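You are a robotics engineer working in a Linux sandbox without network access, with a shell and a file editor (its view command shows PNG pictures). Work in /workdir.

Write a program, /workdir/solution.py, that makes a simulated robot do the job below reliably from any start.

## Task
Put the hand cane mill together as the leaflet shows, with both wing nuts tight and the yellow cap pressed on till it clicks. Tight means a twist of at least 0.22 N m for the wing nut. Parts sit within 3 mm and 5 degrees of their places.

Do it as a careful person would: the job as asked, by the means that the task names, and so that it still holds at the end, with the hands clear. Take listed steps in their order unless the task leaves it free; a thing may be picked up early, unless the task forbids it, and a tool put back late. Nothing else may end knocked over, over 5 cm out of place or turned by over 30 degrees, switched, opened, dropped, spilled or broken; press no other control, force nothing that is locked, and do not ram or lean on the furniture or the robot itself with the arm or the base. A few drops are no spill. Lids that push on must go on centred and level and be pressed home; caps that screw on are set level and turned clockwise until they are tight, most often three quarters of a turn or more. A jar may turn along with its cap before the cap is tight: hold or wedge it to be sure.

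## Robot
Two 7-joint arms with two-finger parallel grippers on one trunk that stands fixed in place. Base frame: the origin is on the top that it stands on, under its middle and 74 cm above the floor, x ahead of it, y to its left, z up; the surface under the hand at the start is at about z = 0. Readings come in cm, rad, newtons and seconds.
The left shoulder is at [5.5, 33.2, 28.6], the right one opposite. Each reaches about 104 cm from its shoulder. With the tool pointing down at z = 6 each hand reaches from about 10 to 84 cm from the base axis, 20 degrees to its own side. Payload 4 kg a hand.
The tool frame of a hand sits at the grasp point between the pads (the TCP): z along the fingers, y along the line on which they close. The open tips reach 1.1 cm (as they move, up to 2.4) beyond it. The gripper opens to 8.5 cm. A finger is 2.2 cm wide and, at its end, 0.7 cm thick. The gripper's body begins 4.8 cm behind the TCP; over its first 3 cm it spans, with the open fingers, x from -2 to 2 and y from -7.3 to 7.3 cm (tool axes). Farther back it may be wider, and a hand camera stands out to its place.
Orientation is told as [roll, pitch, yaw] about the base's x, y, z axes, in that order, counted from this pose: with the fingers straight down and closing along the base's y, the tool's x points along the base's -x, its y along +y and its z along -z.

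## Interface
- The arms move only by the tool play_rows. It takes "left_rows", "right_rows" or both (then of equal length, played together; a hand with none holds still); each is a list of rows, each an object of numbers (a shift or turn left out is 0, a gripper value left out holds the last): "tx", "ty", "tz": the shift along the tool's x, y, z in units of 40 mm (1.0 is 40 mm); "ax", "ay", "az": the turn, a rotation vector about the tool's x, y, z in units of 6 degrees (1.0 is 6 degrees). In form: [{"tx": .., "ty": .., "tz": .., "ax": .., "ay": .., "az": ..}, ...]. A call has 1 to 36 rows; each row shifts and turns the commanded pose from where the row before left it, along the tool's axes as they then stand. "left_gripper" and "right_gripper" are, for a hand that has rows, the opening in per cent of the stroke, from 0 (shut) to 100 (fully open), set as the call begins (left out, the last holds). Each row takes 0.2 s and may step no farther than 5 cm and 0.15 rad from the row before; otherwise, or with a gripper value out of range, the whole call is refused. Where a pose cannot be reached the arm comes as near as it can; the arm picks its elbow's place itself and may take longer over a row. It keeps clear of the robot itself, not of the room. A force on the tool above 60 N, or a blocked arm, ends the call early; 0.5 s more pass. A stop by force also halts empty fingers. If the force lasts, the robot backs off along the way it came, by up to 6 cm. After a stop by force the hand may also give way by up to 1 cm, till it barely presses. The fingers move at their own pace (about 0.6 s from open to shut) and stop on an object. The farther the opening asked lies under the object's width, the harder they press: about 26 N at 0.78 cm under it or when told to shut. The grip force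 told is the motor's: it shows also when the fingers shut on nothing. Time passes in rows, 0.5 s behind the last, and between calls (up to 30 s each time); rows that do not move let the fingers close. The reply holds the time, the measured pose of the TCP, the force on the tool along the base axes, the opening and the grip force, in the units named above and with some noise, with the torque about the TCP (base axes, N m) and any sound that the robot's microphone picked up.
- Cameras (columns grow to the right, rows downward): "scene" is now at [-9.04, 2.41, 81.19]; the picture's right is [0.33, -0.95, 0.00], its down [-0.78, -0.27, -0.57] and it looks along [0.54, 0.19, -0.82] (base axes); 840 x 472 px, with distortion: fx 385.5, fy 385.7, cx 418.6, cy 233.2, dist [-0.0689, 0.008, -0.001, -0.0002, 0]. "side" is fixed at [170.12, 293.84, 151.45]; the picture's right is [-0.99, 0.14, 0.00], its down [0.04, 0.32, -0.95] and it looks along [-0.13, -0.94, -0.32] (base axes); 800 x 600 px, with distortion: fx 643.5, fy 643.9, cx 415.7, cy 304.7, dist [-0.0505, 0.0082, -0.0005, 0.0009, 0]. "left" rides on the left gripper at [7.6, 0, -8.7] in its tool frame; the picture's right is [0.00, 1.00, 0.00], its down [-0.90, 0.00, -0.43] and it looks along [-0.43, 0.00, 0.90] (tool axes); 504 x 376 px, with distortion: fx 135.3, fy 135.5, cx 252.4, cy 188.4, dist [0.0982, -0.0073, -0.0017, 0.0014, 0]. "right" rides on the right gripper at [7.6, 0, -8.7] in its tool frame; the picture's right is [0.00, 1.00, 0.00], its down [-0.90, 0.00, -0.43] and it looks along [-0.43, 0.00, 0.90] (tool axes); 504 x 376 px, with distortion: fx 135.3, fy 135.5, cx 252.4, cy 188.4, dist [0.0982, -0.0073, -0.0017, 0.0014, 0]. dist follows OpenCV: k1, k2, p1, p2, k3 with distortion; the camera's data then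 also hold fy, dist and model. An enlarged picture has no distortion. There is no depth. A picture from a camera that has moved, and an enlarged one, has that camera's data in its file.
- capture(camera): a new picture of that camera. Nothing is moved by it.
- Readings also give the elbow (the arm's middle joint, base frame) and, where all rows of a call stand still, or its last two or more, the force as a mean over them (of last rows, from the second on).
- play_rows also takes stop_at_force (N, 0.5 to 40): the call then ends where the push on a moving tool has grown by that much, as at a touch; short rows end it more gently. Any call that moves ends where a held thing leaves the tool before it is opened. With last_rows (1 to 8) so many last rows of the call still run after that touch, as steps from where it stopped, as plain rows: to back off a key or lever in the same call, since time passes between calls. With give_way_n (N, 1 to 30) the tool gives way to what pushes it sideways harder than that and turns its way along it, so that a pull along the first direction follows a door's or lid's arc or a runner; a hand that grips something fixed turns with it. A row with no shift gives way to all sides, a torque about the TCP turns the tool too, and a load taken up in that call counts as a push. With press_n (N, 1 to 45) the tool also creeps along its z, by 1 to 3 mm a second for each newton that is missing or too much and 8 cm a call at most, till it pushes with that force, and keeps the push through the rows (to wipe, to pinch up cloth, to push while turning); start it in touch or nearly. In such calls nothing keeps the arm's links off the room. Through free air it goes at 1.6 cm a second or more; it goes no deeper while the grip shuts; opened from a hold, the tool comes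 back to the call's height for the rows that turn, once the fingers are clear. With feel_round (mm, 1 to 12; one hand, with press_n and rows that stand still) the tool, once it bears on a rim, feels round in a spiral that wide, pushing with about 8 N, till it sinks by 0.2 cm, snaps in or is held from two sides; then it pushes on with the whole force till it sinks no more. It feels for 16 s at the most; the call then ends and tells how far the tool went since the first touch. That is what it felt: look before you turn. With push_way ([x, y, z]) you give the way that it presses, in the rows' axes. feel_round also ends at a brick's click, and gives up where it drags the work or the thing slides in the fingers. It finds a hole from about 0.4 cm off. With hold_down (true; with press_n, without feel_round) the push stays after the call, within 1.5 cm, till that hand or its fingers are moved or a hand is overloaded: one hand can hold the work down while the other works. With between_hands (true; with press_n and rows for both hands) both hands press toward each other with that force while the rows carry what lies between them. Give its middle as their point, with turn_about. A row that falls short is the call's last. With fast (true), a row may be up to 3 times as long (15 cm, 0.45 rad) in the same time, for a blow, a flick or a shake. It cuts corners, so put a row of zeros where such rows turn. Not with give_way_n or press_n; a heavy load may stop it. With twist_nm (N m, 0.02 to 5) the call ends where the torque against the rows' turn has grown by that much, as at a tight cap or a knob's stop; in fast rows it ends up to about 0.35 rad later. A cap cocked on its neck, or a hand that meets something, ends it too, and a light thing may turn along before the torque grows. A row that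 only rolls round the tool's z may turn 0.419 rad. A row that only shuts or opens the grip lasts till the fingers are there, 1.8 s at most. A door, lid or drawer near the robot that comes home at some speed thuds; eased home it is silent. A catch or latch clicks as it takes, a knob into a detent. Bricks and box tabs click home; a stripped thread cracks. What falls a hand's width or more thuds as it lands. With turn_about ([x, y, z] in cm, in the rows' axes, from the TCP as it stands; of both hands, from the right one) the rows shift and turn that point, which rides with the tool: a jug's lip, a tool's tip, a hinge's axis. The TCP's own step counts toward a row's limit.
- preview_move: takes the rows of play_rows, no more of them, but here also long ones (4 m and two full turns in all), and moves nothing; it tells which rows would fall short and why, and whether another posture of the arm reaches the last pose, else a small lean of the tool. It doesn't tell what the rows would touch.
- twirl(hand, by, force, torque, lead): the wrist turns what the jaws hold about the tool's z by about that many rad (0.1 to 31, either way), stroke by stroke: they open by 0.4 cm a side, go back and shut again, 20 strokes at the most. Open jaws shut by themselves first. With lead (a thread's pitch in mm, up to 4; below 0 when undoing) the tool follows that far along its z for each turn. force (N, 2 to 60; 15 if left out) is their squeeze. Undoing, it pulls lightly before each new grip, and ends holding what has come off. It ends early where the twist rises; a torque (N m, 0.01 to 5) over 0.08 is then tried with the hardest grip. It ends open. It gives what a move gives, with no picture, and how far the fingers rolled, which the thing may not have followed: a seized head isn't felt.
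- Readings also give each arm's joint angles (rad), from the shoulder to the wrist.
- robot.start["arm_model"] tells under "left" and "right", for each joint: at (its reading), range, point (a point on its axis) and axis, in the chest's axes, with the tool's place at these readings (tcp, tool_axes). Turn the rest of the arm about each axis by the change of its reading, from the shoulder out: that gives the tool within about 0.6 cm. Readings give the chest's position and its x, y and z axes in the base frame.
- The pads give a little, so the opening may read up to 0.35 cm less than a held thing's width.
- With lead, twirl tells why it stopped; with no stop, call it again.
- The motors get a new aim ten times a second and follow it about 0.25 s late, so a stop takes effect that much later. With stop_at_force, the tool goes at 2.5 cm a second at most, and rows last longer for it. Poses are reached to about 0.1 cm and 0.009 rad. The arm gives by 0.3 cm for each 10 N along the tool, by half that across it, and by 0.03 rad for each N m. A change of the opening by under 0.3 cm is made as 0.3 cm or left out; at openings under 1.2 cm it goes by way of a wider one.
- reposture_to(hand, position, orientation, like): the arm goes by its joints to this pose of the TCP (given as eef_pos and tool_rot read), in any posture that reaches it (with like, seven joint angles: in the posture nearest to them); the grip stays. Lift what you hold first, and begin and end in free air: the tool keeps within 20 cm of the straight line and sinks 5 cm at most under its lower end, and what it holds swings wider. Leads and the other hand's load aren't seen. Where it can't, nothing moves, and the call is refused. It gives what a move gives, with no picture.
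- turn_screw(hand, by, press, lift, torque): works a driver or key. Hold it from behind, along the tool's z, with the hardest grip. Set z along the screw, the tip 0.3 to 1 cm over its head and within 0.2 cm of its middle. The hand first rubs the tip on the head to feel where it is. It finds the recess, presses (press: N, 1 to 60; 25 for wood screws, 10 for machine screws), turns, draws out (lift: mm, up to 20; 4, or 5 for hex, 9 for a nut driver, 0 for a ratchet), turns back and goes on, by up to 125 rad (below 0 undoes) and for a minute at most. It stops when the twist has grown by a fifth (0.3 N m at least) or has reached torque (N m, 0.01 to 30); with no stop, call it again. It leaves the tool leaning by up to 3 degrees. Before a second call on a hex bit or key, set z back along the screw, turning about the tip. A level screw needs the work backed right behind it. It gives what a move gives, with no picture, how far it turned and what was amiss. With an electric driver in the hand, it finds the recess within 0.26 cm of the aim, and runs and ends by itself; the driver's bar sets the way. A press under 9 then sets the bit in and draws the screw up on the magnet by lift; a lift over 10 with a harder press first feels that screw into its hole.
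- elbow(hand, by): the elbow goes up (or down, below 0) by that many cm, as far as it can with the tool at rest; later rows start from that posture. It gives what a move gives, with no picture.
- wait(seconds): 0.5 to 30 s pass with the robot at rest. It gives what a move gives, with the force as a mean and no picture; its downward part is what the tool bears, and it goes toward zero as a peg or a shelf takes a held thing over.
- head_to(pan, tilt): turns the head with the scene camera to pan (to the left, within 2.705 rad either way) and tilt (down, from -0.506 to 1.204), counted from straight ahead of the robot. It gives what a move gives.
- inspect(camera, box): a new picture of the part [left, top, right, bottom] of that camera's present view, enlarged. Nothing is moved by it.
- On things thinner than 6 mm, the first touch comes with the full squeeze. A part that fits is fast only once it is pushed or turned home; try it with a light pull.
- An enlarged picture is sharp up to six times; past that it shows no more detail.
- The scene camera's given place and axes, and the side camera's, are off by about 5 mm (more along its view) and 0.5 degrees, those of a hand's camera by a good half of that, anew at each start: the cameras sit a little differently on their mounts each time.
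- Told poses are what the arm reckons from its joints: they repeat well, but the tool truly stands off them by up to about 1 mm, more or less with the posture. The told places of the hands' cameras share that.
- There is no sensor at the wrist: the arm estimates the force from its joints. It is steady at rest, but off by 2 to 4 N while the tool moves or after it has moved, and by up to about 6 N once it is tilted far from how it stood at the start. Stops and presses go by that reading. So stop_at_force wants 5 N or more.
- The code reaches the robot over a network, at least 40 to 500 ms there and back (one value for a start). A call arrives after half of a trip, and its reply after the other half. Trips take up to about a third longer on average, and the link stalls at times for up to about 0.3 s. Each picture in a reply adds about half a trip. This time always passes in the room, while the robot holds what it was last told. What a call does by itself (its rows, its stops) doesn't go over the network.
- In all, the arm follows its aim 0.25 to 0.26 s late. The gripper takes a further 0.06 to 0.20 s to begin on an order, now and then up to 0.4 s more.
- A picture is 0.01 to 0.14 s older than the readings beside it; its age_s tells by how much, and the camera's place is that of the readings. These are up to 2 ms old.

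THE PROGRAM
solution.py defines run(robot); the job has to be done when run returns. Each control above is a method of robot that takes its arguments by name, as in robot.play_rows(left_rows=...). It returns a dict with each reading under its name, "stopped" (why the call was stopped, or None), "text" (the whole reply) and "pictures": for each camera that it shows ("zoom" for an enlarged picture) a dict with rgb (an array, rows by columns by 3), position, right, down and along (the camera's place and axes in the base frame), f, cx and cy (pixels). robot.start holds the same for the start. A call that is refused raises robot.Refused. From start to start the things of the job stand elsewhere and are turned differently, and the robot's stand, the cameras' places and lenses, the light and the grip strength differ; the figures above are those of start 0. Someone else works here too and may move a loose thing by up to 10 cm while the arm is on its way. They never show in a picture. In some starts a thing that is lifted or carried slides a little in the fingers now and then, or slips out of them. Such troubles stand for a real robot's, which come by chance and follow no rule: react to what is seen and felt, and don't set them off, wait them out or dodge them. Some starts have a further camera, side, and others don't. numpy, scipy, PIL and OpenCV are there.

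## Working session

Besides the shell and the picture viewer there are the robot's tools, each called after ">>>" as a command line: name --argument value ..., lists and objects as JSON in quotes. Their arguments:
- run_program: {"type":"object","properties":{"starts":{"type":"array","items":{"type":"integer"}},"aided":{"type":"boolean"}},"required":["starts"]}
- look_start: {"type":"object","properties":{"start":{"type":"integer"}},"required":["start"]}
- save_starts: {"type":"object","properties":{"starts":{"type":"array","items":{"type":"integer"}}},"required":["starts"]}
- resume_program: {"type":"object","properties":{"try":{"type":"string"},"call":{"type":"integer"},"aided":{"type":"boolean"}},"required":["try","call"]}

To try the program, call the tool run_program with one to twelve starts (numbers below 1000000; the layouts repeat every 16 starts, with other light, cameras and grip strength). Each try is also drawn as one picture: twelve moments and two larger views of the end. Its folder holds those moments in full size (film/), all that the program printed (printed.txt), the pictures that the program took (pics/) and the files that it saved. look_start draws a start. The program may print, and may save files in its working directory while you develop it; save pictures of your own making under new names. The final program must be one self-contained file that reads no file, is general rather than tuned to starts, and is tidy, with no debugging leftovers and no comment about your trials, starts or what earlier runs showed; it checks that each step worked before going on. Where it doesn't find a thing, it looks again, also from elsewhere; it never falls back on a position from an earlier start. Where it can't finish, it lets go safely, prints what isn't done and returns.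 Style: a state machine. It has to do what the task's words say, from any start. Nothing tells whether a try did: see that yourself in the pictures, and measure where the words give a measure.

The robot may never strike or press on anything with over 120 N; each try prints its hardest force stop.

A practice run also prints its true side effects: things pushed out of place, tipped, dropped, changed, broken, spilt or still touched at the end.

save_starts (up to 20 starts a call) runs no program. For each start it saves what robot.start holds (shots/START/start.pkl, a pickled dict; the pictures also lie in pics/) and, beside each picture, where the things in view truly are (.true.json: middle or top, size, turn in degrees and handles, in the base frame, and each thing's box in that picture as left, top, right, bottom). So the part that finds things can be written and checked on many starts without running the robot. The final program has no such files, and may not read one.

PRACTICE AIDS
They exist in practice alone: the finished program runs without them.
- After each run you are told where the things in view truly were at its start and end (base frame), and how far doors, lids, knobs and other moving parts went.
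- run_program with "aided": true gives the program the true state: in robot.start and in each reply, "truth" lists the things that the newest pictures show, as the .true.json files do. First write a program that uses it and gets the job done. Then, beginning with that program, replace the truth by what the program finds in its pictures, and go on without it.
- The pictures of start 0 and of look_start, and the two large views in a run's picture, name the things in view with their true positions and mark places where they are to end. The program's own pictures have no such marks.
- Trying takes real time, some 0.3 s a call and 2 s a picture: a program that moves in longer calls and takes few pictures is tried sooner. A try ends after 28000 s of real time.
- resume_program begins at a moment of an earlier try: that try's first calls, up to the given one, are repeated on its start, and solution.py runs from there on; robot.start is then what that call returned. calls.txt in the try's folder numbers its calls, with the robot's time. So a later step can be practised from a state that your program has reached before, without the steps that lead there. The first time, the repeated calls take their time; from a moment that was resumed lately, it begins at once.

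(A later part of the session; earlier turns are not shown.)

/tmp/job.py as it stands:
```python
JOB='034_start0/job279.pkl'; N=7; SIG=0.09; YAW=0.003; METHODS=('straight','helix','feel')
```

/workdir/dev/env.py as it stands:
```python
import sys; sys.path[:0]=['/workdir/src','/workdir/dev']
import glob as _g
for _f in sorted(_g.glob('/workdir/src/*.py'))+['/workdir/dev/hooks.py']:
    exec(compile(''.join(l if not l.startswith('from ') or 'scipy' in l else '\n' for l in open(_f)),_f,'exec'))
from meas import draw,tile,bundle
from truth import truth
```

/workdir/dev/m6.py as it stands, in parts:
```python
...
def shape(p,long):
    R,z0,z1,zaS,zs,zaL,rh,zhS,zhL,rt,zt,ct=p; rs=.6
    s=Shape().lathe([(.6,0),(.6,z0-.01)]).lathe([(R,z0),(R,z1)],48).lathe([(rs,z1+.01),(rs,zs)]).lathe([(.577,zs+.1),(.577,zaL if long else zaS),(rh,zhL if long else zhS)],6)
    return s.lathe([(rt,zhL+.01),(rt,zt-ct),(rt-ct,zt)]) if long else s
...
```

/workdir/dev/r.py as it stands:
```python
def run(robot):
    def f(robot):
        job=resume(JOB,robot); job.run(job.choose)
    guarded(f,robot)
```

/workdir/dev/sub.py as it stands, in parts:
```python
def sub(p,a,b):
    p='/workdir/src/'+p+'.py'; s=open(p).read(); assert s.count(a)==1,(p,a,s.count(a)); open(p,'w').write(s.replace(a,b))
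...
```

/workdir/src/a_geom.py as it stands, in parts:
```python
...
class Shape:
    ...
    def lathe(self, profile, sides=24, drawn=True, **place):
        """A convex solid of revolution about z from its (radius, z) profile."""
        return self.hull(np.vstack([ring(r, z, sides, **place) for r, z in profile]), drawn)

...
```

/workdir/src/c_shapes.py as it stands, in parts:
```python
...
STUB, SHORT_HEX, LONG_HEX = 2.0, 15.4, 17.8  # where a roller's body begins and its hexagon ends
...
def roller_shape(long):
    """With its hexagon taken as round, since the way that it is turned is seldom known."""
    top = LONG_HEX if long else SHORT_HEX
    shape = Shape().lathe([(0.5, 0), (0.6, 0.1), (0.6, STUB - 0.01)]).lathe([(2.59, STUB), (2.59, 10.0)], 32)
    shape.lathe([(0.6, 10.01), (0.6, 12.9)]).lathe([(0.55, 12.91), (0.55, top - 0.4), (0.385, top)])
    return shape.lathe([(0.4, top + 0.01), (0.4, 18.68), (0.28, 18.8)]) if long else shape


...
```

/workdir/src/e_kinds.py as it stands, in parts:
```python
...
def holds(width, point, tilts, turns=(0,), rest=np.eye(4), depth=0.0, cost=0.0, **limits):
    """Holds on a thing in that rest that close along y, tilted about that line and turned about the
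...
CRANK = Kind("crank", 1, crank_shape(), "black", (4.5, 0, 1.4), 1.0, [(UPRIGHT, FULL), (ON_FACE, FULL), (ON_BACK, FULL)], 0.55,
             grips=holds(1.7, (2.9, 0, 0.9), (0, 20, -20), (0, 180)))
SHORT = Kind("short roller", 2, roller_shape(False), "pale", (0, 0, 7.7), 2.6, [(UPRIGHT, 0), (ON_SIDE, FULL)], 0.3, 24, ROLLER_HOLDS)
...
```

```bash
cd /workdir && cat src/k_skills.py
```

```text
from j_seats import *  # DEV


# ----------------------------------------------------------------------------------------------
# Taking, setting down and fitting parts
# ----------------------------------------------------------------------------------------------
SHOWS, PLAIN = 0.45, 0.62  # the share of a thing's edges that must show for it to be there, and to leave no doubt
TOUCH = 8.0  # N
IN_FINGERS = np.array([0.25, 0.05, 0.25, 0.01, 0.06, 0.02])  # how far off a held thing may be, in the tool's axes
MILL_DOUBT = np.array([0.15, 0.15, 0.08, 0, 0, 0.003])
SEAT_DOUBT = np.array([0.1, 0.1, 0.3, 0.02, 0.02, 0.1])
PECKS = [np.zeros(3), np.zeros(3), *ring(0.25, 0, 4)]
THREAD_PITCH, THREAD_LENGTH = 0.125, 0.75
TIGHT = 0.45  # N m, with room for the arm's error of reckoning
HUB_HOLD = holds(1.7, (0, 0, 0.5), (0,))[0]  # on a wing nut's hub, where the pads' edges drive the wings
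HARDEST_PRESS = 50.0  # N


class Changed(Setback):
    """A closer look has shown that the plan was made on a wrong belief."""


class Lost(Setback):
    """A thing is not where it should be. near: where to look for it first."""

    def __init__(self, thing, near, how):
        super().__init__(f"the {thing.kind.name} {how}")
        self.thing, self.near = thing, near


class Carry:
    """A thing in an arm's fingers, on one leg of its way."""

    def __init__(self, thing, leg):
        self.thing, self.leg, self.arm = thing, leg, leg.arm
        self.grasp = inverse(thing.pose) @ leg.arm.pose

    @property
    def pose(self):
        """Where the thing is now."""
        self.thing.pose = self.arm.pose @ inverse(self.grasp)
        return self.thing.pose

    @property
    def empty(self):
        return self.arm.width < self.leg.hold.width - 0.6

    def over(self, goal):
        return self.pose[2, 3] - goal[2, 3]


class Fitter(Rig):
    """The rig with the skills that the assembly takes."""
    carry = None

    def clear_above(self, thing, tool, hold):
        """The tool's pose lifted till the finger tips stand over the thing."""
        lowest = apply(tool, hand_points(hold.width, hold.opening)[0])[:, 2].min()
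        return shift(z=thing.corners[:, 2].max() + 1.5 - lowest) @ tool

    def sight(self, arm, thing, span=1.2):
        """Looks for the thing near where it should lie, and notes where it truly does."""
        extent = apply(thing.pose, LONG.corners) if thing.kind in ROLLERS else thing.corners
        view, screens, middle = arm.look(around(extent, span)), self.world.bodies(thing), shift(*thing.middle)
        poses = [moved(thing.pose, (0, 0, 0, 0, 0, angle), middle) for angle in np.radians((0, -12, 12, -24, 24) if thing.period else (0,))]
        seen, kind = closest_fit(view, thing, poses, span, screens), thing.kind
        log(self, "sight", view, [seen.body], seen.score, delta(thing.pose, seen.pose))  # DEV
        if seen.score < PLAIN:
            other = other_ways(view, thing, 2 * span, screens)
            log(self, "other", view, [other.body], other.score, other.rest, delta(thing.pose, other.pose))  # DEV
            if other.score > max(seen.score + 0.15, SHOWS + 0.1) and view.clear(other.middle[None])[0]:
                thing.pose, thing.rest = other.pose, other.rest
                raise Changed(f"the {kind.name} lies another way")
        if seen.score < SHOWS:
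            raise Lost(thing, thing.middle, "is not where it was")
        thing.pose = seen.pose
        if kind in ROLLERS:
            thing.longness = longness([view], thing, screens)
            log(self, "longness", None, None, kind.name, thing.longness)  # DEV
            self.world.sort_rollers()
        if thing.kind is not kind:
            raise Changed(f"that is not the {kind.name}")

    def approach(self, thing, leg):
        self.travel(leg.arm, self.clear_above(thing, thing.pose @ leg.grasp, leg.hold), leg.hold.opening)
        self.sight(leg.arm, thing)

    def take(self, thing, leg):
        """Picks the thing up."""
        arm, hold, tool = leg.arm, leg.hold, thing.pose @ leg.grasp
        above = self.clear_above(thing, tool, hold)
        arm.follow([above, above, tool], stop_at_force=TOUCH)
        log(self, "down", None, None, delta(tool, arm.pose))  # DEV
        if np.linalg.norm((arm.pose - tool)[:3, 3]) > 0.5:
            arm.follow([above] * 2, pace=2.0)
            raise Lost(thing, thing.middle, "could not be reached")
        arm.grip(0)
        self.carry = Carry(thing, leg)
        if leg.dragged: log(self, "pinch", arm.look(around(thing.corners, 1)), [thing.body], arm.width, hold.width, hold.cost)  # DEV
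        if not leg.dragged:
            arm.follow([shift(z=3) @ arm.pose] * 3, pace=1.5)
            self.check()

    def check(self, points=()):
        """Looks at the held thing, and at the points, and notes how it now sits in the fingers. Gives the view."""
        carry = self.carry
        arm, thing, pose = carry.arm, carry.thing, carry.pose
        if carry.empty:
            raise Setback(f"the {thing.kind.name} is not in the fingers")
        view, pads = arm.look([*around(thing.corners, 0.6), *points]), arm.pose @ shift(z=1.2)
        poses = [moved(pose, (0, 0, 0, 0, angle, 0), pads) for angle in np.linspace(-0.36, 0.36, 9)]
        poses = [pose, *(slid for _, slid in search(view, thing.kind.shape, poses, 1.0, pads[:3, [0, 2]].T, keep=2))]
        support, found = best_fit(view, thing.kind.shape, poses, IN_FINGERS, pads, trust=0.08)
        log(self, "check", view, [(thing.kind.shape, found)], support, delta(np.eye(4), inverse(pads) @ found @ inverse(pose) @ pads), arm.width, arm.reading("contact_force")[2])  # DEV
        thing.pose, carry.grasp = found, inverse(found) @ arm.pose
        return view

    def bring(self, pose):
        self.travel(self.carry.arm, pose @ self.carry.grasp, load=self.carry.thing)

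    def aim(self, gate):
        """Where the leg truly ends for this arm, from a look at the held thing and the mill or rack together."""
        world, thing, leg = self.world, self.carry.thing, self.carry.leg
        view = self.check(apply(leg.end, ring(min(thing.kind.radius + 2.5, 7.0), gate, 8)))
        shape, pose = (world.mill(), world.base.pose) if leg.rest is None else world.rack.body
        screens = [thing.body, *world.robot]
        poses = [pose, *(place for _, place in search(view, shape, [pose], 0.6, screens=screens))]
        support, found = best_fit(view, shape, poses, MILL_DOUBT, shift(*leg.end[:3, 3]), screens)
        log(self, "aim", view, [(shape, found), thing.body], support, delta(leg.end, found @ inverse(pose) @ leg.end))  # DEV
        if leg.rest is not None and support < 0.6 * SHOWS:
            raise Lost(world.rack, world.rack.middle, "is not where it was")
        return found @ inverse(pose) @ leg.end

    def line_up(self, target):
        """Brings the held thing's origin to the target's. Turns too small for the arm to follow are left out."""
        carry = self.carry
        for attempt in range(4):
            off = target[:3, 3] - carry.pose[:3, 3]
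            if attempt == 0 and np.linalg.norm(rotvec(inverse(carry.pose) @ target)) > min(0.012, 0.1 / carry.thing.kind.radius):
                carry.arm.follow([target @ carry.grasp], pace=0.8)
            elif np.linalg.norm(off[:2]) > 0.05 or abs(off[2]) > 0.2:
                carry.arm.follow([shift(*off) @ carry.arm.pose], pace=0.6)
            else:
                break
        log(self, "line", None, None, attempt, delta(target, carry.pose))  # DEV

    def lower(self, goal, height, force=TOUCH):
        """Lowers the held thing straight to that height over the goal, slowly at first, unless it meets something."""
        carry = self.carry
        drop, tool = carry.over(goal) - height, carry.arm.pose
        poses = [shift(z=-depth) @ tool for depth in (*np.arange(0.15, min(drop, 0.8), 0.15), drop)]
        stopped = carry.arm.follow(poses, pace=0.4, stop_at_force=force)
        log(self, "lower", None, None, bool(stopped), carry.over(goal))  # DEV

    def insert(self, seat):
        """Brings the held thing down through the seat's gates. Gives the seat's pose as the arm found it."""
        carry = self.carry
        self.bring(shift(z=seat.gates[0] + 2.0) @ carry.leg.end)
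        for gate, below in zip(seat.gates, (*seat.gates[1:], None)):
            for peck in PECKS:
                goal = self.aim(gate)
                if peck is PECKS[0]: peck = peck + NOISE * np.random.randn(3) * (1, 1, 0)  # DEV
                self.line_up(shift(*peck) @ shift(z=gate + 0.4) @ goal)
                if self.work_down(goal, seat.landing if below is None else below + 1.4, seat.key):
                    break
                carry.arm.follow([shift(z=gate + 0.9 - carry.over(goal)) @ carry.arm.pose] * 2, pace=0.8)
            else:
                raise Setback(f"the {carry.thing.kind.name} does not go in")
        return goal

    def work_down(self, goal, height, key):
        """Lowers the held thing to that height over the goal. Where it is stopped, it is turned to and fro
        so that its bore finds the hexagon, or moved round till it finds the hole. Tells whether it got there."""
        carry, arm, hopeful, wiggled = self.carry, self.carry.arm, True, False
        for _ in range(4):
            self.lower(goal, height - 0.4)
            if carry.empty:
                raise Setback(f"the {carry.thing.kind.name} is not in the fingers")
            if carry.over(goal) < height + 0.3 or not hopeful:
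                break
            wiggled = not wiggled and carry.over(goal) < key + 0.2
            if wiggled:
                stopped = arm.circle([WIGGLE[0], WIGGLE[-1], 0.0], carry.pose[:3, 3], press_n=5)
            else:
                stopped = arm.press([arm.pose] * 2, press_n=8, feel_round=2.5)
                hopeful = bool(stopped)
            log(self, "wiggle" if wiggled else "feel", None, None, stopped and stopped[30:75], delta(goal, carry.pose))  # DEV
            self.check()
        return carry.over(goal) < height + 0.3

    def screw_down(self, goal):
        """Starts the held wing nut on its thread and turns it by half turns till it twice resists the twist."""
        carry = self.carry
        arm, stud = carry.arm, carry.pose[:3, 3]
        start = turn(z=heading(-arm.pose[:3, 0])) @ HUB_HOLD.pose
        arm.circle([-PI / 2], stud, press_n=6)
        carry.grasp = HUB_HOLD.pose
        angle, total, resisted = PI / 2, PI / 2, False
        for stroke in range(20):
            back = PI / 2 if stroke == 0 else PI if angle > PI - 0.2 else 0.0
            angle -= back
            foot = goal[2, 3] + max(0.0, THREAD_LENGTH - THREAD_PITCH * total / FULL)
            tool = shift(*stud[:2], foot) @ turn(z=-angle) @ start
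            arm.grip(5.6)
            arm.circle([back], stud)
            arm.follow([tool])
            arm.grip(0)
            if not 0.3 < arm.width < 3.3:
                raise Setback("the wing nut is not on its stud")
            stopped = arm.circle([min(angle - PI, -0.8)], stud, 0.1, twist_nm=TIGHT)
            gone = wrap(rotvec(inverse(tool) @ arm.pose)[2] - PI / 2) + PI / 2
            angle, total = angle + gone, total + gone
            if stopped or stroke == 0: log(self, "stroke", None, None, stopped and stopped[:60], gone, total / FULL, arm.width, (arm.pose - tool)[:3, 3], arm.reading("contact_force"))  # DEV
            if stopped and resisted and gone < 0.7:
                return
            resisted = bool(stopped)
        raise Setback("the wing nut does not get tight")

    def clicked(self):
        return any("snap" in sound or "click" in sound for sound in self.link.sounds)

    def press_home(self, arm, cap):
        """Presses on the cap's top with shut fingers, a little harder each time, till it clicks."""
        top = shift(*cap.middle[:2], cap.corners[:, 2].max() + tip_reach(0) + 0.6) @ turn(z=heading(-arm.pose[:3, 0])) @ DOWN
        arm.follow([shift(z=1) @ top] * 3, opening=0)
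        arm.follow([top])
        idle = arm.reading("contact_force")[2]
        while not self.clicked() and arm.reading("contact_force")[2] - idle < HARDEST_PRESS and arm.pose[2, 3] > top[2, 3] - 2.0:
            if arm.follow([shift(z=-0.2) @ arm.pose] * 2):
                break
        log(self, "press", None, None, self.link.sounds, arm.reading("contact_force")[2] - idle, delta(top, arm.pose))  # DEV
        arm.follow([shift(z=3) @ top] * 2, pace=2.0, opening=LOOKING_WIDTH)

    def let_go(self):
        """Opens the fingers and lifts them clear."""
        carry, self.carry = self.carry, None
        carry.thing.pose = carry.pose
        carry.arm.grip(carry.leg.hold.opening)
        carry.arm.follow([self.clear_above(carry.thing, carry.arm.pose, carry.leg.hold)] * 3, pace=2.0)

    def height_over(self, arm, thing, goal):
        """How high the thing shows over the goal. Notes its pose."""
        view, screens = arm.look(around(thing.corners, 1.5)), self.world.bodies(thing)
        turns = (0, -0.2, 0.2, -0.4, 0.4) if thing.kind.rests[0][1] else (0,)
        poses = [shift(z=rise) @ goal @ turn(z=angle) for rise in np.arange(0, 2.1, 0.2) for angle in turns]
        poses = [goal, *(pose for _, pose in search(view, thing.kind.shape, poses, 0.1, keep=3, screens=screens))]
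        support, found = best_fit(view, thing.kind.shape, poses, SEAT_DOUBT, None, screens)
        log(self, "sits", view, [(thing.kind.shape, found)], support, delta(goal, found))  # DEV
        if support < 0.8 * SHOWS:
            raise Lost(thing, thing.middle, "is not at its place")
        thing.pose, thing.rest = found, 0
        return found[2, 3] - goal[2, 3]

    def set_down(self):
        """Sets the held thing down where its leg ends, or drags it there."""
        thing, leg = self.carry.thing, self.carry.leg
        if leg.dragged:
            leg.arm.follow([shift(*(leg.end - thing.pose)[:2, 3], 0.1) @ leg.arm.pose] * 2, pace=0.5, stop_at_force=15)
        elif thing.kind in ROLLERS and leg.rest == 0:
            self.insert(IN_RACK)
        else:
            self.bring(shift(z=3.0) @ leg.end)
            self.check()
            self.line_up(shift(z=0.5) @ leg.end)
            self.lower(leg.end, -0.15, 6.0)
        self.let_go()
        thing.pose, thing.rest = shift(*(thing.pose - leg.end)[:2, 3]) @ leg.end, leg.rest
        self.sight(leg.arm, thing)
```

```bash
cd /workdir && cat src/l_job.py dev/hooks.py dev/x1.py dev/sum.py
```

```text
from k_skills import *  # DEV


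# ----------------------------------------------------------------------------------------------
# The job as a state machine. Each state does one step and gives the state that follows.
# ----------------------------------------------------------------------------------------------
PATIENCE = 12  # steps that may go wrong or be added for one seat
EARLY_MOVES = 10  # how often parts may be taken before their turn


class Job:
    def __init__(self, robot):
        self.rig = Fitter(robot)
        self.world = self.rig.world
        self.thing = self.leg = self.goal = self.setback = None
        self.near = None  # where a missing part was last known
        self.tools = []  # the tool's poses for the present leg
        self.tries = self.early = 0

    @property
    def seat(self):
        return SEATS[len(self.world.seated)]

    def run(self, state):
        while state:
            try:
                state = state()
            except (Setback, self.rig.link.robot.Refused) as setback:
                print(f"Setback: {setback}")
                self.setback, self.tries = setback, self.tries + 1
                state = self.recover if self.tries <= PATIENCE else self.give_up

    def survey(self):
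        self.rig.survey()
        self.near = self.world.base.middle
        self.world.note_top()
        return self.seek

    def seek(self):
        self.rig.seek(self.near)
        return self.choose

    def best_step(self):
        """The cost, leg and part of the next step: for a part that later ones would hem in, else for the next seat."""
        world, todo = self.world, SEATS[len(self.world.seated):]
        for thing in world.loose if self.early < EARLY_MOVES else ():
            last = max(k for k, seat in enumerate(todo) if seat.kind is thing.kind)
            coming = [(seat.kind.shape, seat.poses(world)[0]) for seat in todo[:last]]
            if hemmed_in(world, thing, coming):
                cost, leg = plan(world, thing, self.seat) if thing.kind is self.seat.kind else plan(world, thing, todo[last], coming)
                if np.isfinite(cost):
                    self.early += 1
                    return cost, leg, thing
        plans = [(*plan(world, thing, self.seat), thing) for thing in world.loose if thing.kind is self.seat.kind]
        return min(plans, key=lambda option: option[0], default=(np.inf, None, None))

    def choose(self):
        if len(self.world.seated) == len(SEATS):
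            return self.finish
        save_job(self)  # DEV
        cost, self.leg, self.thing = self.best_step()
        log(self.rig, "CHOOSE", None, None, len(self.world.seated), self.seat.kind.name, float(cost), self.leg and (self.thing.kind.name, fmt(self.thing.middle), self.leg.arm.side, self.leg.dragged, round(math.degrees(math.acos(min(1, -(self.thing.pose @ self.leg.grasp)[2, 2])))), self.thing.rest, self.leg.rest), self.rig.link.readings["clock"])  # DEV
        return self.pick if np.isfinite(cost) else self.give_up

    def pick(self):
        self.tools = []
        self.rig.approach(self.thing, self.leg)
        self.tools = [self.thing.pose @ self.leg.grasp]
        self.rig.take(self.thing, self.leg)
        self.tools = [self.leg.end @ self.leg.grasp]
        return self.place if self.leg.rest is None else self.restand

    def restand(self):
        self.tries += 1
        self.rig.set_down()
        return self.choose if self.tries <= PATIENCE else self.give_up

    def place(self):
        self.rig.link.sounds.clear()
        self.goal = self.rig.insert(self.seat)
        return self.tighten if self.seat.kind is NUT else self.release

    def tighten(self):
        self.rig.screw_down(self.goal)
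        self.goal = self.goal @ turn(z=rotvec(inverse(self.goal) @ self.rig.carry.pose)[2])
        return self.release

    def release(self):
        self.rig.let_go()
        return self.press if self.seat.kind is CAP else self.confirm

    def press(self):
        if not self.rig.clicked():
            self.rig.press_home(self.leg.arm, self.thing)
        return self.confirm

    def confirm(self):
        """Counts the part as seated if it shows at its place."""
        if self.rig.height_over(self.leg.arm, self.thing, self.goal) > 0.45 and self.seat.kind is not NUT:
            raise Setback(f"the {self.thing.kind.name} sits too high")
        if self.seat.kind is CAP and not self.rig.clicked():
            raise Setback("the cap has not clicked")
        self.thing.pose = self.leg.end @ turn(z=rotvec(inverse(self.leg.end) @ self.thing.pose)[2])
        self.world.loose.remove(self.thing)
        self.world.seated.append(self.thing)
        self.world.shunned, self.tries = [], 0
        return self.choose

    def recover(self):
        """Frees the hand, and forgets the place of a part that has gone astray."""
        rig, carry = self.rig, self.rig.carry
        if self.world.top is None:
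            return self.survey
        if not isinstance(self.setback, Changed):
            self.world.shunned += self.tools
        self.tools = []
        if carry and carry.empty:
            rig.carry = None
            self.setback = Lost(carry.thing, carry.pose[:3, 3], "has slipped out")
        elif carry:
            self.put_aside()
        if isinstance(self.setback, Lost):
            self.world.forget(self.setback.thing)
            self.near = self.setback.near
        return self.seek

    def put_aside(self):
        leg = plan_aside(self.world, self.rig.carry)
        if leg is None:
            raise Setback("there is no place to set the part down")
        self.rig.carry.leg = leg
        self.rig.set_down()

    def give_up(self):
        for step in (self.put_aside, self.rig.let_go):
            with contextlib.suppress(Setback, self.rig.link.robot.Refused):
                if self.rig.carry:
                    step()
        return self.finish

    def finish(self):
        for arm in self.rig.arms:
            with contextlib.suppress(Setback, self.rig.link.robot.Refused):
                if not arm.parked:
                    self.rig.park(arm)
        left = [seat.kind.name for seat in SEATS[len(self.world.seated):]]
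        print("Not fitted: " + ", ".join(left) if left else "The mill is put together.")


def run(robot):
    job = Job(robot)
    job.run(job.survey)
import pickle,io,sys,time
np.set_printoptions(precision=2,suppress=True,linewidth=200)
def _names():
    g=globals(); return {id(v):k for k,v in g.items() if isinstance(v,(type,Kind,Shape)) or type(v).__name__=='function'}|{id(h):('H',k,i) for k,v in g.items() if isinstance(v,Kind) for i,h in enumerate(v.holds)}|{id(v.shape):('S',k) for k,v in g.items() if isinstance(v,Kind)}|{id(h):('E',i) for i,h in enumerate(g.get('SEATS',()))}
def snapshot(obj,path,robot=None):
    N=_names()
    class P(pickle.Pickler):
        def persistent_id(s,o):
            if robot is not None and o is robot: return 'ROBOT'
            if type(o).__name__=='View': return ('V',cv2.imencode('.png',o.rgb)[1],o.focal,o.middle,o.pose,o.screens)
            return N.get(id(o))
    P(open(path,'wb')).dump(obj)
def restore(path,robot=None):
    g=globals()
    class U(pickle.Unpickler):
        def persistent_load(s,k):
            if k=='ROBOT': return robot
            if isinstance(k,str): return g[k]
            if k[0]=='V': return View(dict(rgb=k[1] if k[1].ndim==3 else cv2.imdecode(k[1],1),f=k[2],cx=k[3][0],cy=k[3][1]),k[4],k[5])
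            if k[0]=='E': return g['SEATS'][k[1]]
            return g[k[1]].holds[k[2]] if k[0]=='H' else g[k[1]].shape
    return U(open(path,'rb')).load()
_call=Link.call
def _counted(self,control,**kw):
    self.n=getattr(self,'n',0)+1
    r=_call(self,control,**kw)
    for l in r['text'].splitlines():
        if l.startswith('heard') or (l.startswith('stopped') and 'as much as was asked' not in l and 'torque grew' not in l): say(self.n,'*',r['clock'],l[:170])
    return r
Link.call=_counted
def delta(a,b): return np.r_[(b[:3,3]-a[:3,3]),rotvec(b@inverse(a))*100].round(2)
NOISE=0.0
def fmt(x):
    if isinstance(x,np.ndarray): return '['+' '.join(f'{v:.2f}'.replace('0.','.',1) if abs(v)<1 else f'{v:.1f}' for v in x)+']'
    return f'{x:.2f}' if isinstance(x,float) else str(x)
_out=[]
def say(*a):
    with open('log.txt','a') as f: f.write(' '.join(map(str,a))+'\n')
_print=print
def print(*a,**k):
    say('!',*a)
    if not str(a[0]).startswith(('Setb','stray')): _print(*[str(x)[:110] for x in a],**k)
def log(rig,what,view,items,*values):
    say(rig.link.n,what,*map(fmt,values))
    if view is None: return
    im=cv2.resize(view.rgb,None,fx=1.5,fy=1.5,interpolation=cv2.INTER_CUBIC).copy()
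    for shape,pose in items:
        _,px,_=view.trace(shape,pose,5.0,[o for o in items if o[0] is not shape])
        for u,v in (px+0.5)*1.5-0.5: cv2.circle(im,(int(round(u)),int(round(v))),1,(255,0,255),-1)
    cv2.imwrite(f'{rig.link.n:03d}_{what}.jpg',im[...,::-1])
    snapshot((view,items),f'{rig.link.n:03d}_{what}.pkl')
def save_job(job):
    s,job.setback=job.setback,None
    snapshot(job,f'job{job.rig.link.n:03d}.pkl',job.rig.link.robot); job.setback=s
def resume(path,robot):
    job=restore('/workdir/runs/'+path,robot); job.rig.link.readings.update(robot.start); return job
def guarded(f,robot):
    import traceback
    try: f(robot)
    except Exception as e: say(traceback.format_exc()); _print('CRASH',repr(e)[:200])
_run=run
def run(robot): guarded(_run,robot)
Link.n=0
# sum.py run-number(s): one paragraph for each try: setbacks, retries and odd sits
import sys,glob,re
for n in sys.argv[1:]:
  for d in sorted(glob.glob(f'/workdir/runs/{n}*'),key=lambda d:int(d.split('start')[-1])):
    L=open(d+'/log.txt').read().splitlines(); out=[]; seat=None; last=''; clock=''
    for l in L:
        w=l.split()
        if not w: continue
        if w[0].isdigit(): last=w[0]
        add=lambda t: out.append(f'[{last} s{seat}] '+t)
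        if len(w)>1 and w[1]=='CHOOSE': seat=w[2]; clock=w[-1]
        elif w[0]=='!' and w[1]!='strayed': add(' '.join(w[1:]).replace('Setback: ','').replace('the ','')[:60])
        elif len(w)>1 and w[1]=='feel': add('feel>'+re.search(r'\[(.*)\]',l).group(1).split()[2])
        elif len(w)>1 and w[1]=='twisted': add('twisted')
        elif len(w)>3 and w[1]=='*' and not('snap' in l and seat=='17'): add(' '.join(w[3:])[:50])
        elif len(w)>2 and w[1]=='sits':
            v=[float(x) for x in re.search(r'\[(.*)\]',l).group(1).split()]
            if float(w[2])<0.5 or (max(map(abs,v[:3]))>0.3 and seat not in('11','12')): add('sits '+' '.join(w[2:6]))
        elif 'Error' in l: out.append(l[:100])
    print(d.split('/')[-1],f'calls {last} t{clock}:','; '.join(out)[:1300])
```

```bash
cd /workdir && python3 - <<'E'
exec(open('/workdir/dev/sub.py').read())
sub('src/c_shapes.py','.lathe([(2.59, STUB), (2.59, 10.0)], 32)\n','\n    shape.lathe([(2.5, STUB), (2.58, 2.15), (2.58, 9.85), (2.5, 10.0)], 32)\n')
sub('dev/hooks.py',"and 'torque grew' not in l","and 'torque grew' not in l and 'it sank' not in l")
E
cat dev/sub.py; cat dev/t_plan.py; sed -n 38,46p src/c_shapes.py; ls runs | tail -8; df -h /workdir | tail -1
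```

```text
def sub(p,a,b):
    p='/workdir/src/'+p+'.py'; s=open(p).read(); assert s.count(a)==1,(p,a,s.count(a)); open(p,'w').write(s.replace(a,b))
def cut(p,a,b,new):
    p='/workdir/src/'+p+'.py'; s=open(p).read(); assert s.count(a)==1,(p,a,s.count(a)); i=s.index(a); j=s.index(b,i+1) if b else len(s); open(p,'w').write(s[:i]+new+s[j:])
exec(open('/workdir/dev/env.py').read())
import glob,time
class FR:
    def __init__(s,n): s.start=pickle.load(open(f'/workdir/shots/{n}/start.pkl','rb'))
def world(s):
    link=Link(FR(s)); W=World([Arm(link,'left'),Arm(link,'right')])
    f=[f for d in sorted(glob.glob('/workdir/runs/*_start*')) if int(d.split('start')[-1])%16==s for f in (glob.glob(d+'/world.pkl') or sorted(glob.glob(d+'/0[345]?_views.pkl'))[:1])]
    if not f: return None
    for t in restore(f[-1])[0]:
        if t.kind in(BASE,RACK,LEAFLET): setattr(W,t.kind.name,t)
        else: W.loose.append(t)
    if s==8:
        for t in W.loose:
            if t.kind is BUSH and t.rest==2: t.rest=0; t.pose=shift(44.22,8.34)
    W.note_top()
    return W
tilt=lambda T:round(math.degrees(math.acos(min(1,-T[2,2]))))
def simulate(W):
    job=Job.__new__(Job); job.world=W; job.early=0; out=[]; n=0; slow=0
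    while len(W.seated)<len(SEATS):
        t0=time.time(); cost,leg,th=job.best_step(); seat=job.seat; n+=1; slow=max(slow,time.time()-t0)
        if not np.isfinite(cost) or n>45:
            out.append(seat.kind.name+' FAIL'); n=0
            th=th or [t for t in W.loose if t.kind is seat.kind][0]
        elif leg.rest is not None or cost>2.5:
            out.append(f"{'*' if th.kind is not seat.kind else ''}{th.kind.name[:4]} {leg.arm.side[0]}{cost:.1f}{'D' if leg.dragged else ''}({tilt(th.pose@leg.grasp)}>{tilt(leg.end@leg.grasp)}{'' if leg.rest is None else 'r%d'%leg.rest})")
        if np.isfinite(cost) and leg.rest is not None and n: th.pose=leg.end; th.rest=leg.rest; continue
        W.loose.remove(th); th.pose=seat.poses(W)[0]; W.seated.append(th)
    return f'{slow:.0f}s '+'; '.join(out)
if __name__=='__main__':
  for s in map(int,sys.argv[1:]):
    W=world(s)
    if W is not None: print(s,simulate(W),flush=True)
def bush_shape():
    shape = Shape().lathe([(0.9, 0), (1.0, 0.1), (1.0, NECK - 0.01)]).lathe([(1.6, NECK), (1.6, 2.4), (1.5, 2.5)])
    return shape.outline(ring(0.63, 2.5), UP).outline(ring(0.63, 0), -UP)


def roller_shape(long):
    """With its hexagon taken as round, since the way that it is turned is seldom known."""
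    top = LONG_HEX if long else SHORT_HEX
    shape = Shape().lathe([(0.5, 0), (0.6, 0.1), (0.6, STUB - 0.01)]).lathe([(2.59, STUB), (2.59, 10.0)], 32)
034_start8
035_start11
036_start11
037_start0
038_start0
038_start15
038_start4
038_start8
/dev/vda        252G  3.5G   78G   5% /Traceback (most recent call last):
  File "<stdin>", line 2, in <module>
  File "<string>", line 2, in sub
FileNotFoundError: [Errno 2] No such file or directory: '/workdir/src/src/c_shapes.py.py'
```

View /workdir/start0/pics/000_scene.png

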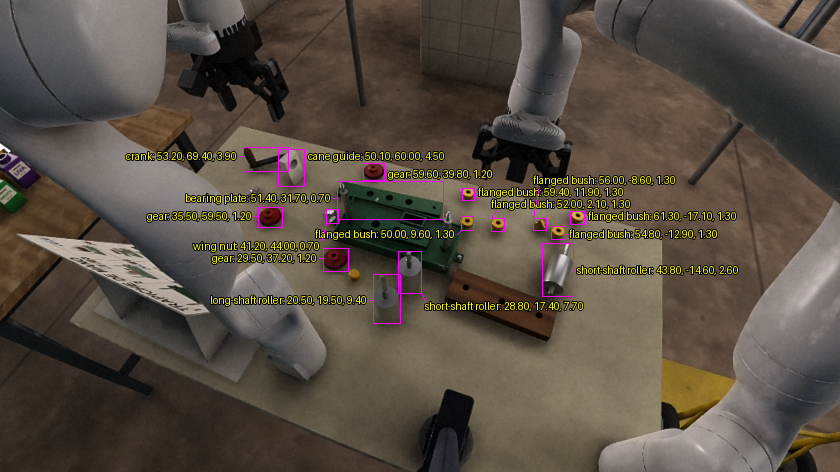

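```bash
cd /workdir && python3 - <<'E'
exec(open('/workdir/dev/sub.py').read())
sub('c_shapes','.lathe([(2.59, STUB), (2.59, 10.0)], 32)\n','\n    shape.lathe([(2.5, STUB), (2.58, 2.15), (2.58, 9.85), (2.5, 10.0)], 32)\n')
s=open('dev/hooks.py').read().replace("and 'torque grew' not in l","and 'torque grew' not in l and 'it sank' not in l"); open('dev/hooks.py','w').write(s)
E
(python3 dev/t_plan.py 0 1 2 3 4 5 6 7 > /tmp/p1.txt 2>&1 &  python3 dev/t_plan.py 8 9 10 11 12 13 14 15 > /tmp/p2.txt 2>&1; wait); cat /tmp/p1.txt /tmp/p2.txt
```

```text
0 5s *plat l8.8D(20>20r0); *wing l13.2D(20>20r1); shor l6.2(25>65r0); plat l3.2(20>20); wing l7.0(47>66r0); wing l10.9(0>0r1); wing l6.9(47>66r0); gear l4.2(40>40); cap r4.7(20>20r0)
1 3s *plat r7.9D(20>20r0); shor l7.3(35>55r0); plat l2.9(20>20); bush r6.9(40>50r3); wing l11.1(0>0r1); wing r7.1(47>66r0); wing l13.2(40>40r1); wing l8.1(47>66r0)
2 2s plat l2.9(20>20); bush r3.1(20>20); wing l7.9(47>66r0); wing l11.2(0>0r1); wing l6.9(47>66r0)
3 2s *plat l7.5D(20>20r0); plat l3.0(20>20); wing l6.9(47>66r0); wing l11.4(20>20r1); wing l7.3(47>66r0); gear l3.7(40>40); cran r6.4(20>20r0); cap l4.4(20>20r0)
4 2s *wing l19.3D(20>20r1); shor l10.6(0>0r1); shor r5.6(45>45r0); plat l2.9(20>20); wing l7.9(47>66r0); wing l11.1(20>20r1); wing l6.9(47>66r0)
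5 2s shor r5.7(25>65r0); plat l2.9(20>20); bush r2.9(20>20); wing l8.0(47>66r0); wing l11.3(20>20r1); wing r6.9(47>66r0); gear r6.9(20>20r0); cap l4.4(20>20r0)
6 1s shor l3.2(20>20); plat l5.3(20>20); wing l8.1(47>66r0); wing l10.9(47>66r0); gear l2.6(40>40); cran l3.7(20>20)
7 2s plat l3.0(20>20); wing l8.7(47>66r0); wing l11.3(0>0r1); wing r7.3(47>66r0); gear r6.7(0>0r0); cap l4.4(20>20r0)
8 6s *shor l16.3D(20>20r1); shor r7.6(25>65r0); plat l3.2(20>20); bush l5.6(55>55); wing l8.1(47>66r0); wing l10.9(0>0r1); wing r6.9(47>66r0); gear l2.6(40>40); cap l4.7(20>20r0)
9 2s shor r6.4(25>65r0); plat l4.2(20>20); wing l7.1(47>66r0); wing l10.9(0>0r1); wing r6.9(47>66r0)
10 2s plat r3.6(20>20); wing l11.0(20>20r1); wing l6.9(47>66r0); wing l11.6(20>20r1); wing l6.9(47>66r0); cran l3.1(0>0)
11 3s long r6.6(25>65r0); shor l6.7(35>55r0); plat l4.0(20>20); bush r8.2(55>35r3); bush l3.2(50>40); wing l8.4(47>66r0); wing l14.2(20>20r1); wing l9.8(47>66r0); cran l4.2(20>20)
12 3s shor r12.8(0>0r1); shor r5.6(45>45r0); plat l2.9(20>20); bush r5.1(5>5r2); wing l10.9(0>0r1); wing r6.9(47>66r0); wing l11.0(0>0r1); wing r6.9(47>66r0); gear r3.2(20>20)
13 2s *plat l8.8D(0>0r0); shor l6.0(35>55r0); plat l3.2(20>20); bush r3.8(20>20); wing l6.9(47>66r0); wing l12.2(47>47r1); wing l7.0(47>66r0)
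14 2s plat r2.9(20>20); wing l8.2(47>66r0); wing l11.7(20>20r1); wing l7.3(47>66r0); gear r7.2(0>0r0)
15 2s plat r2.9(20>20); bush r7.1(0>0r0); wing l11.0(20>20r1); wing l6.9(47>66r0); wing l11.7(20>20r1); wing l7.3(47>66r0); gear l3.2(40>40)
```

```bash
cd /workdir && grep -n CHOOSE runs/038_start4/log.txt | tail -4; cat dev/res.sh; cat dev/e6.py; sed -n '/CHOOSE 16 /,$p' runs/038_start4/log.txt | cut -c1-150; cat dev/build.py
```

```text
274:558 CHOOSE 14 gear 0.54 ('gear', '[29.3 53.5 1.2]', 'left', False, 20, 0, None) 1393.80
283:573 CHOOSE 15 gear 1.29 ('gear', '[24.9 39.2 1.2]', 'left', False, 20, 0, None) 1423.40
292:586 CHOOSE 16 crank 0.59 ('crank', '[25.8 68.8 1.4]', 'left', False, 20, 0, None) 1450.00
314:612 CHOOSE 17 cap 0.30 ('cap', '[35.7 75.1 1.1]', 'left', False, 0, 0, None) 1519.20
#!/bin/bash
# dev/res.sh try call : build a solution that resumes the job snapshot
echo "JOB='$1/job$(printf %03d $2).pkl'" > /tmp/job.py; python3 /workdir/dev/build.py dev/hooks.py dev/x1.py /tmp/job.py dev/r.py
def helix(rig,goal,gate,r=0.22):
    c=rig.carry; tool=c.arm.pose; h=c.over(goal)
    zs=np.linspace(gate+0.05,gate-0.75,21)
    poses=[shift(*(min(1,k/4,(20-k)/2)*r*np.array([math.cos(k*PI/4),math.sin(k*PI/4)])),z-h)@tool for k,z in enumerate(zs)]
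    return c.arm.follow(poses,pace=0.4,stop_at_force=12)
def feel(rig,mm=3,n=8):
    arm=rig.carry.arm
    r=rig.link.call('play_rows',**{arm.side+'_rows':[{}]*2},press_n=n,feel_round=mm,push_way=[round(float(v),4) for v in -arm.pose[2,:3]])
    say('   ',[l[:230] for l in r['text'].splitlines() if 'feel' in l or 'felt' in l or 'touch' in l][:1])
def run(robot):
    def f(robot):
        job=resume(JOB,robot); job.choose(); job.tools=[]; job.pick(); rig=job.rig; c=rig.carry; seat=job.seat
        rig.bring(shift(z=seat.gates[0]+2.0)@c.leg.end)
        if len(seat.gates)>1:
            goal=rig.aim(seat.gates[0]); rig.line_up(shift(z=seat.gates[0]+.4)@goal); rig.lower(goal,seat.gates[1]+1.2)
        gate=seat.gates[-1]; rng=np.random.default_rng(1); out={}
        for k in range(N):
            e=rng.normal(0,SIG,2); y=rng.normal(0,YAW)
            for m in METHODS:
                goal=rig.aim(gate); rig.line_up(shift(*e,gate+.4)@goal@turn(z=y))
                if m=='helix': helix(rig,goal,gate)
                rig.lower(goal,-0.4 if m!='feel' else gate-0.5)
                if m=='feel':
                    if c.over(goal)>gate-0.3: feel(rig)
                    rig.lower(goal,-0.4)
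                    if c.over(goal)>0.4: feel(rig)
                out.setdefault(m,[]).append(round(float(c.over(goal)),1)); say('RESULT',m,fmt(e),round(y,4),fmt(c.over(goal)))
                c.arm.follow([shift(z=gate+0.9-c.over(goal))@c.arm.pose]*2,pace=0.8)
        print(out)
    guarded(f,robot)
586 CHOOSE 16 crank 0.59 ('crank', '[25.8 68.8 1.4]', 'left', False, 20, 0, None) 1450.00
588 sight 0.90 [-.05 -.06 -.00 .00 -.00 .02]
589 down [.02 -.00 -.05 -.15 .12 .52]
592 check 0.78 [-.02 -.01 -.00 -.02 -.37 -.12] 1.81 -2.30
594 check 0.78 [.00 .01 .00 -.01 .04 -.14] 1.81 -1.70
594 aim 0.65 [-.17 -.00 .07 .00 .00 -.03]
596 line 2 [.02 .01 -.01 .16 -.22 -.22]
597 lower True 1.97
598 wiggle None [-.00 .08 1.1 -.14 .06 -.33]
599 lower True 1.05
600 feel None [-.22 .23 .54 -1.5 -1.1 7.4]
601 lower True 0.55
602 wiggle None [-.17 .25 .49 -1.6 -.94 7.8]
603 lower True 0.49
605 check 0.91 [.09 -.03 .03 -.27 -7.8 .32] 1.81 -1.80
605 aim 0.66 [-.16 -.09 .10 .00 .00 -.28]
606 line 1 [.03 -.01 -.03 .39 .18 -.13]
607 lower True 3.24
608 * 1514.2 stopped in row 2 (left hand): it sank and bears again, or is held from two sides; the commanded pose is now the measured one
608 feel it sank and bears again, or is held from two  [-.01 .11 -.19 -.41 -.20 -.02]
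609 lower False -0.19
612 sits 0.56 [-.04 .28 .09 .84 4.7 3.6]
612 CHOOSE 17 cap 0.30 ('cap', '[35.7 75.1 1.1]', 'left', False, 0, 0, None) 1519.20
614 sight 0.83 [.03 -.00 -.00 .00 .00 -.00]
615 down [-.05 -.04 .07 .40 -.50 .00]
618 check 0.78 [-.12 -.04 .14 .00 -1.6 .71] 2.44 -0.30
621 check 0.86 [.04 -.00 -.04 -.23 .04 .00] 2.44 0.70
621 aim 0.59 [-.10 .07 .07 -.00 -.00 .42]
622 line 1 [-.02 -.03 .00 -.18 .53 -.40]
623 lower True 1.11
624 feel None [-.03 -.33 1.1 .33 .23 -2.2]
625 lower True 1.06
626 feel None [.00 -.66 1.1 -.37 .03 -2.2]
627 lower True 1.05
628 feel None [-.08 -.88 1.0 -.38 -.47 -2.5]
629 lower True 1.07
631 check 0.89 [.03 -.00 -.03 -.25 -5.0 .33] 2.44 -0.10
631 aim 0.54 [-.04 -.01 -.02 -.00 .00 .55]
633 line 2 [.01 -.04 -.02 .84 -.32 .37]
634 lower False 0.21
648 * 1625.2 heard: snap
648 press ['heard: snap'] 27.70 [.14 -.06 -.68 -.19 -.50 .20]
650 sits 0.92 [.07 -.03 .14 .75 .39 -.88]
! The mill is put together.
"""python3 dev/build.py [extra.py ...] [--upto letter]: joins src/*.py (and extras) into solution.py"""
import sys,glob,re,os
args=sys.argv[1:]; upto='z'
if '--upto' in args: i=args.index('--upto'); upto=args[i+1]; del args[i:i+2]
files=[f for f in sorted(glob.glob('/workdir/src/*.py')) if os.path.basename(f)[0]<=upto]+args
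out=[]
for f in files:
    lines=[l for l in open(f).read().split('\n') if not (l.rstrip().endswith("# DEV") and (not args or l.startswith("from ")))]
    out.append('\n'.join(lines).strip('\n'))
open('/workdir/solution.py','w').write('\n\n\n'.join(out)+'\n')
import py_compile; py_compile.compile('/workdir/solution.py',cfile='/tmp/x.pyc',doraise=True)
print(sum(o.count('\n')+3 for o in out),'lines')
```

```bash
cd /workdir && python3 - <<'E'
exec(open('/workdir/dev/sub.py').read())
sub('e_kinds','grips=holds(1.7, (2.9, 0, 0.9), (0, 20, -20), (0, 180)))','grips=holds(2.6, (0, 0, 0.4), (0, 20, -20), (0, 180)) + holds(1.7, (2.9, 0, 0.9), (0, 20, -20), (0, 180), cost=1.5))')
E
python3 dev/build.py dev/hooks.py dev/x1.py
```

```text
1978 lines
```

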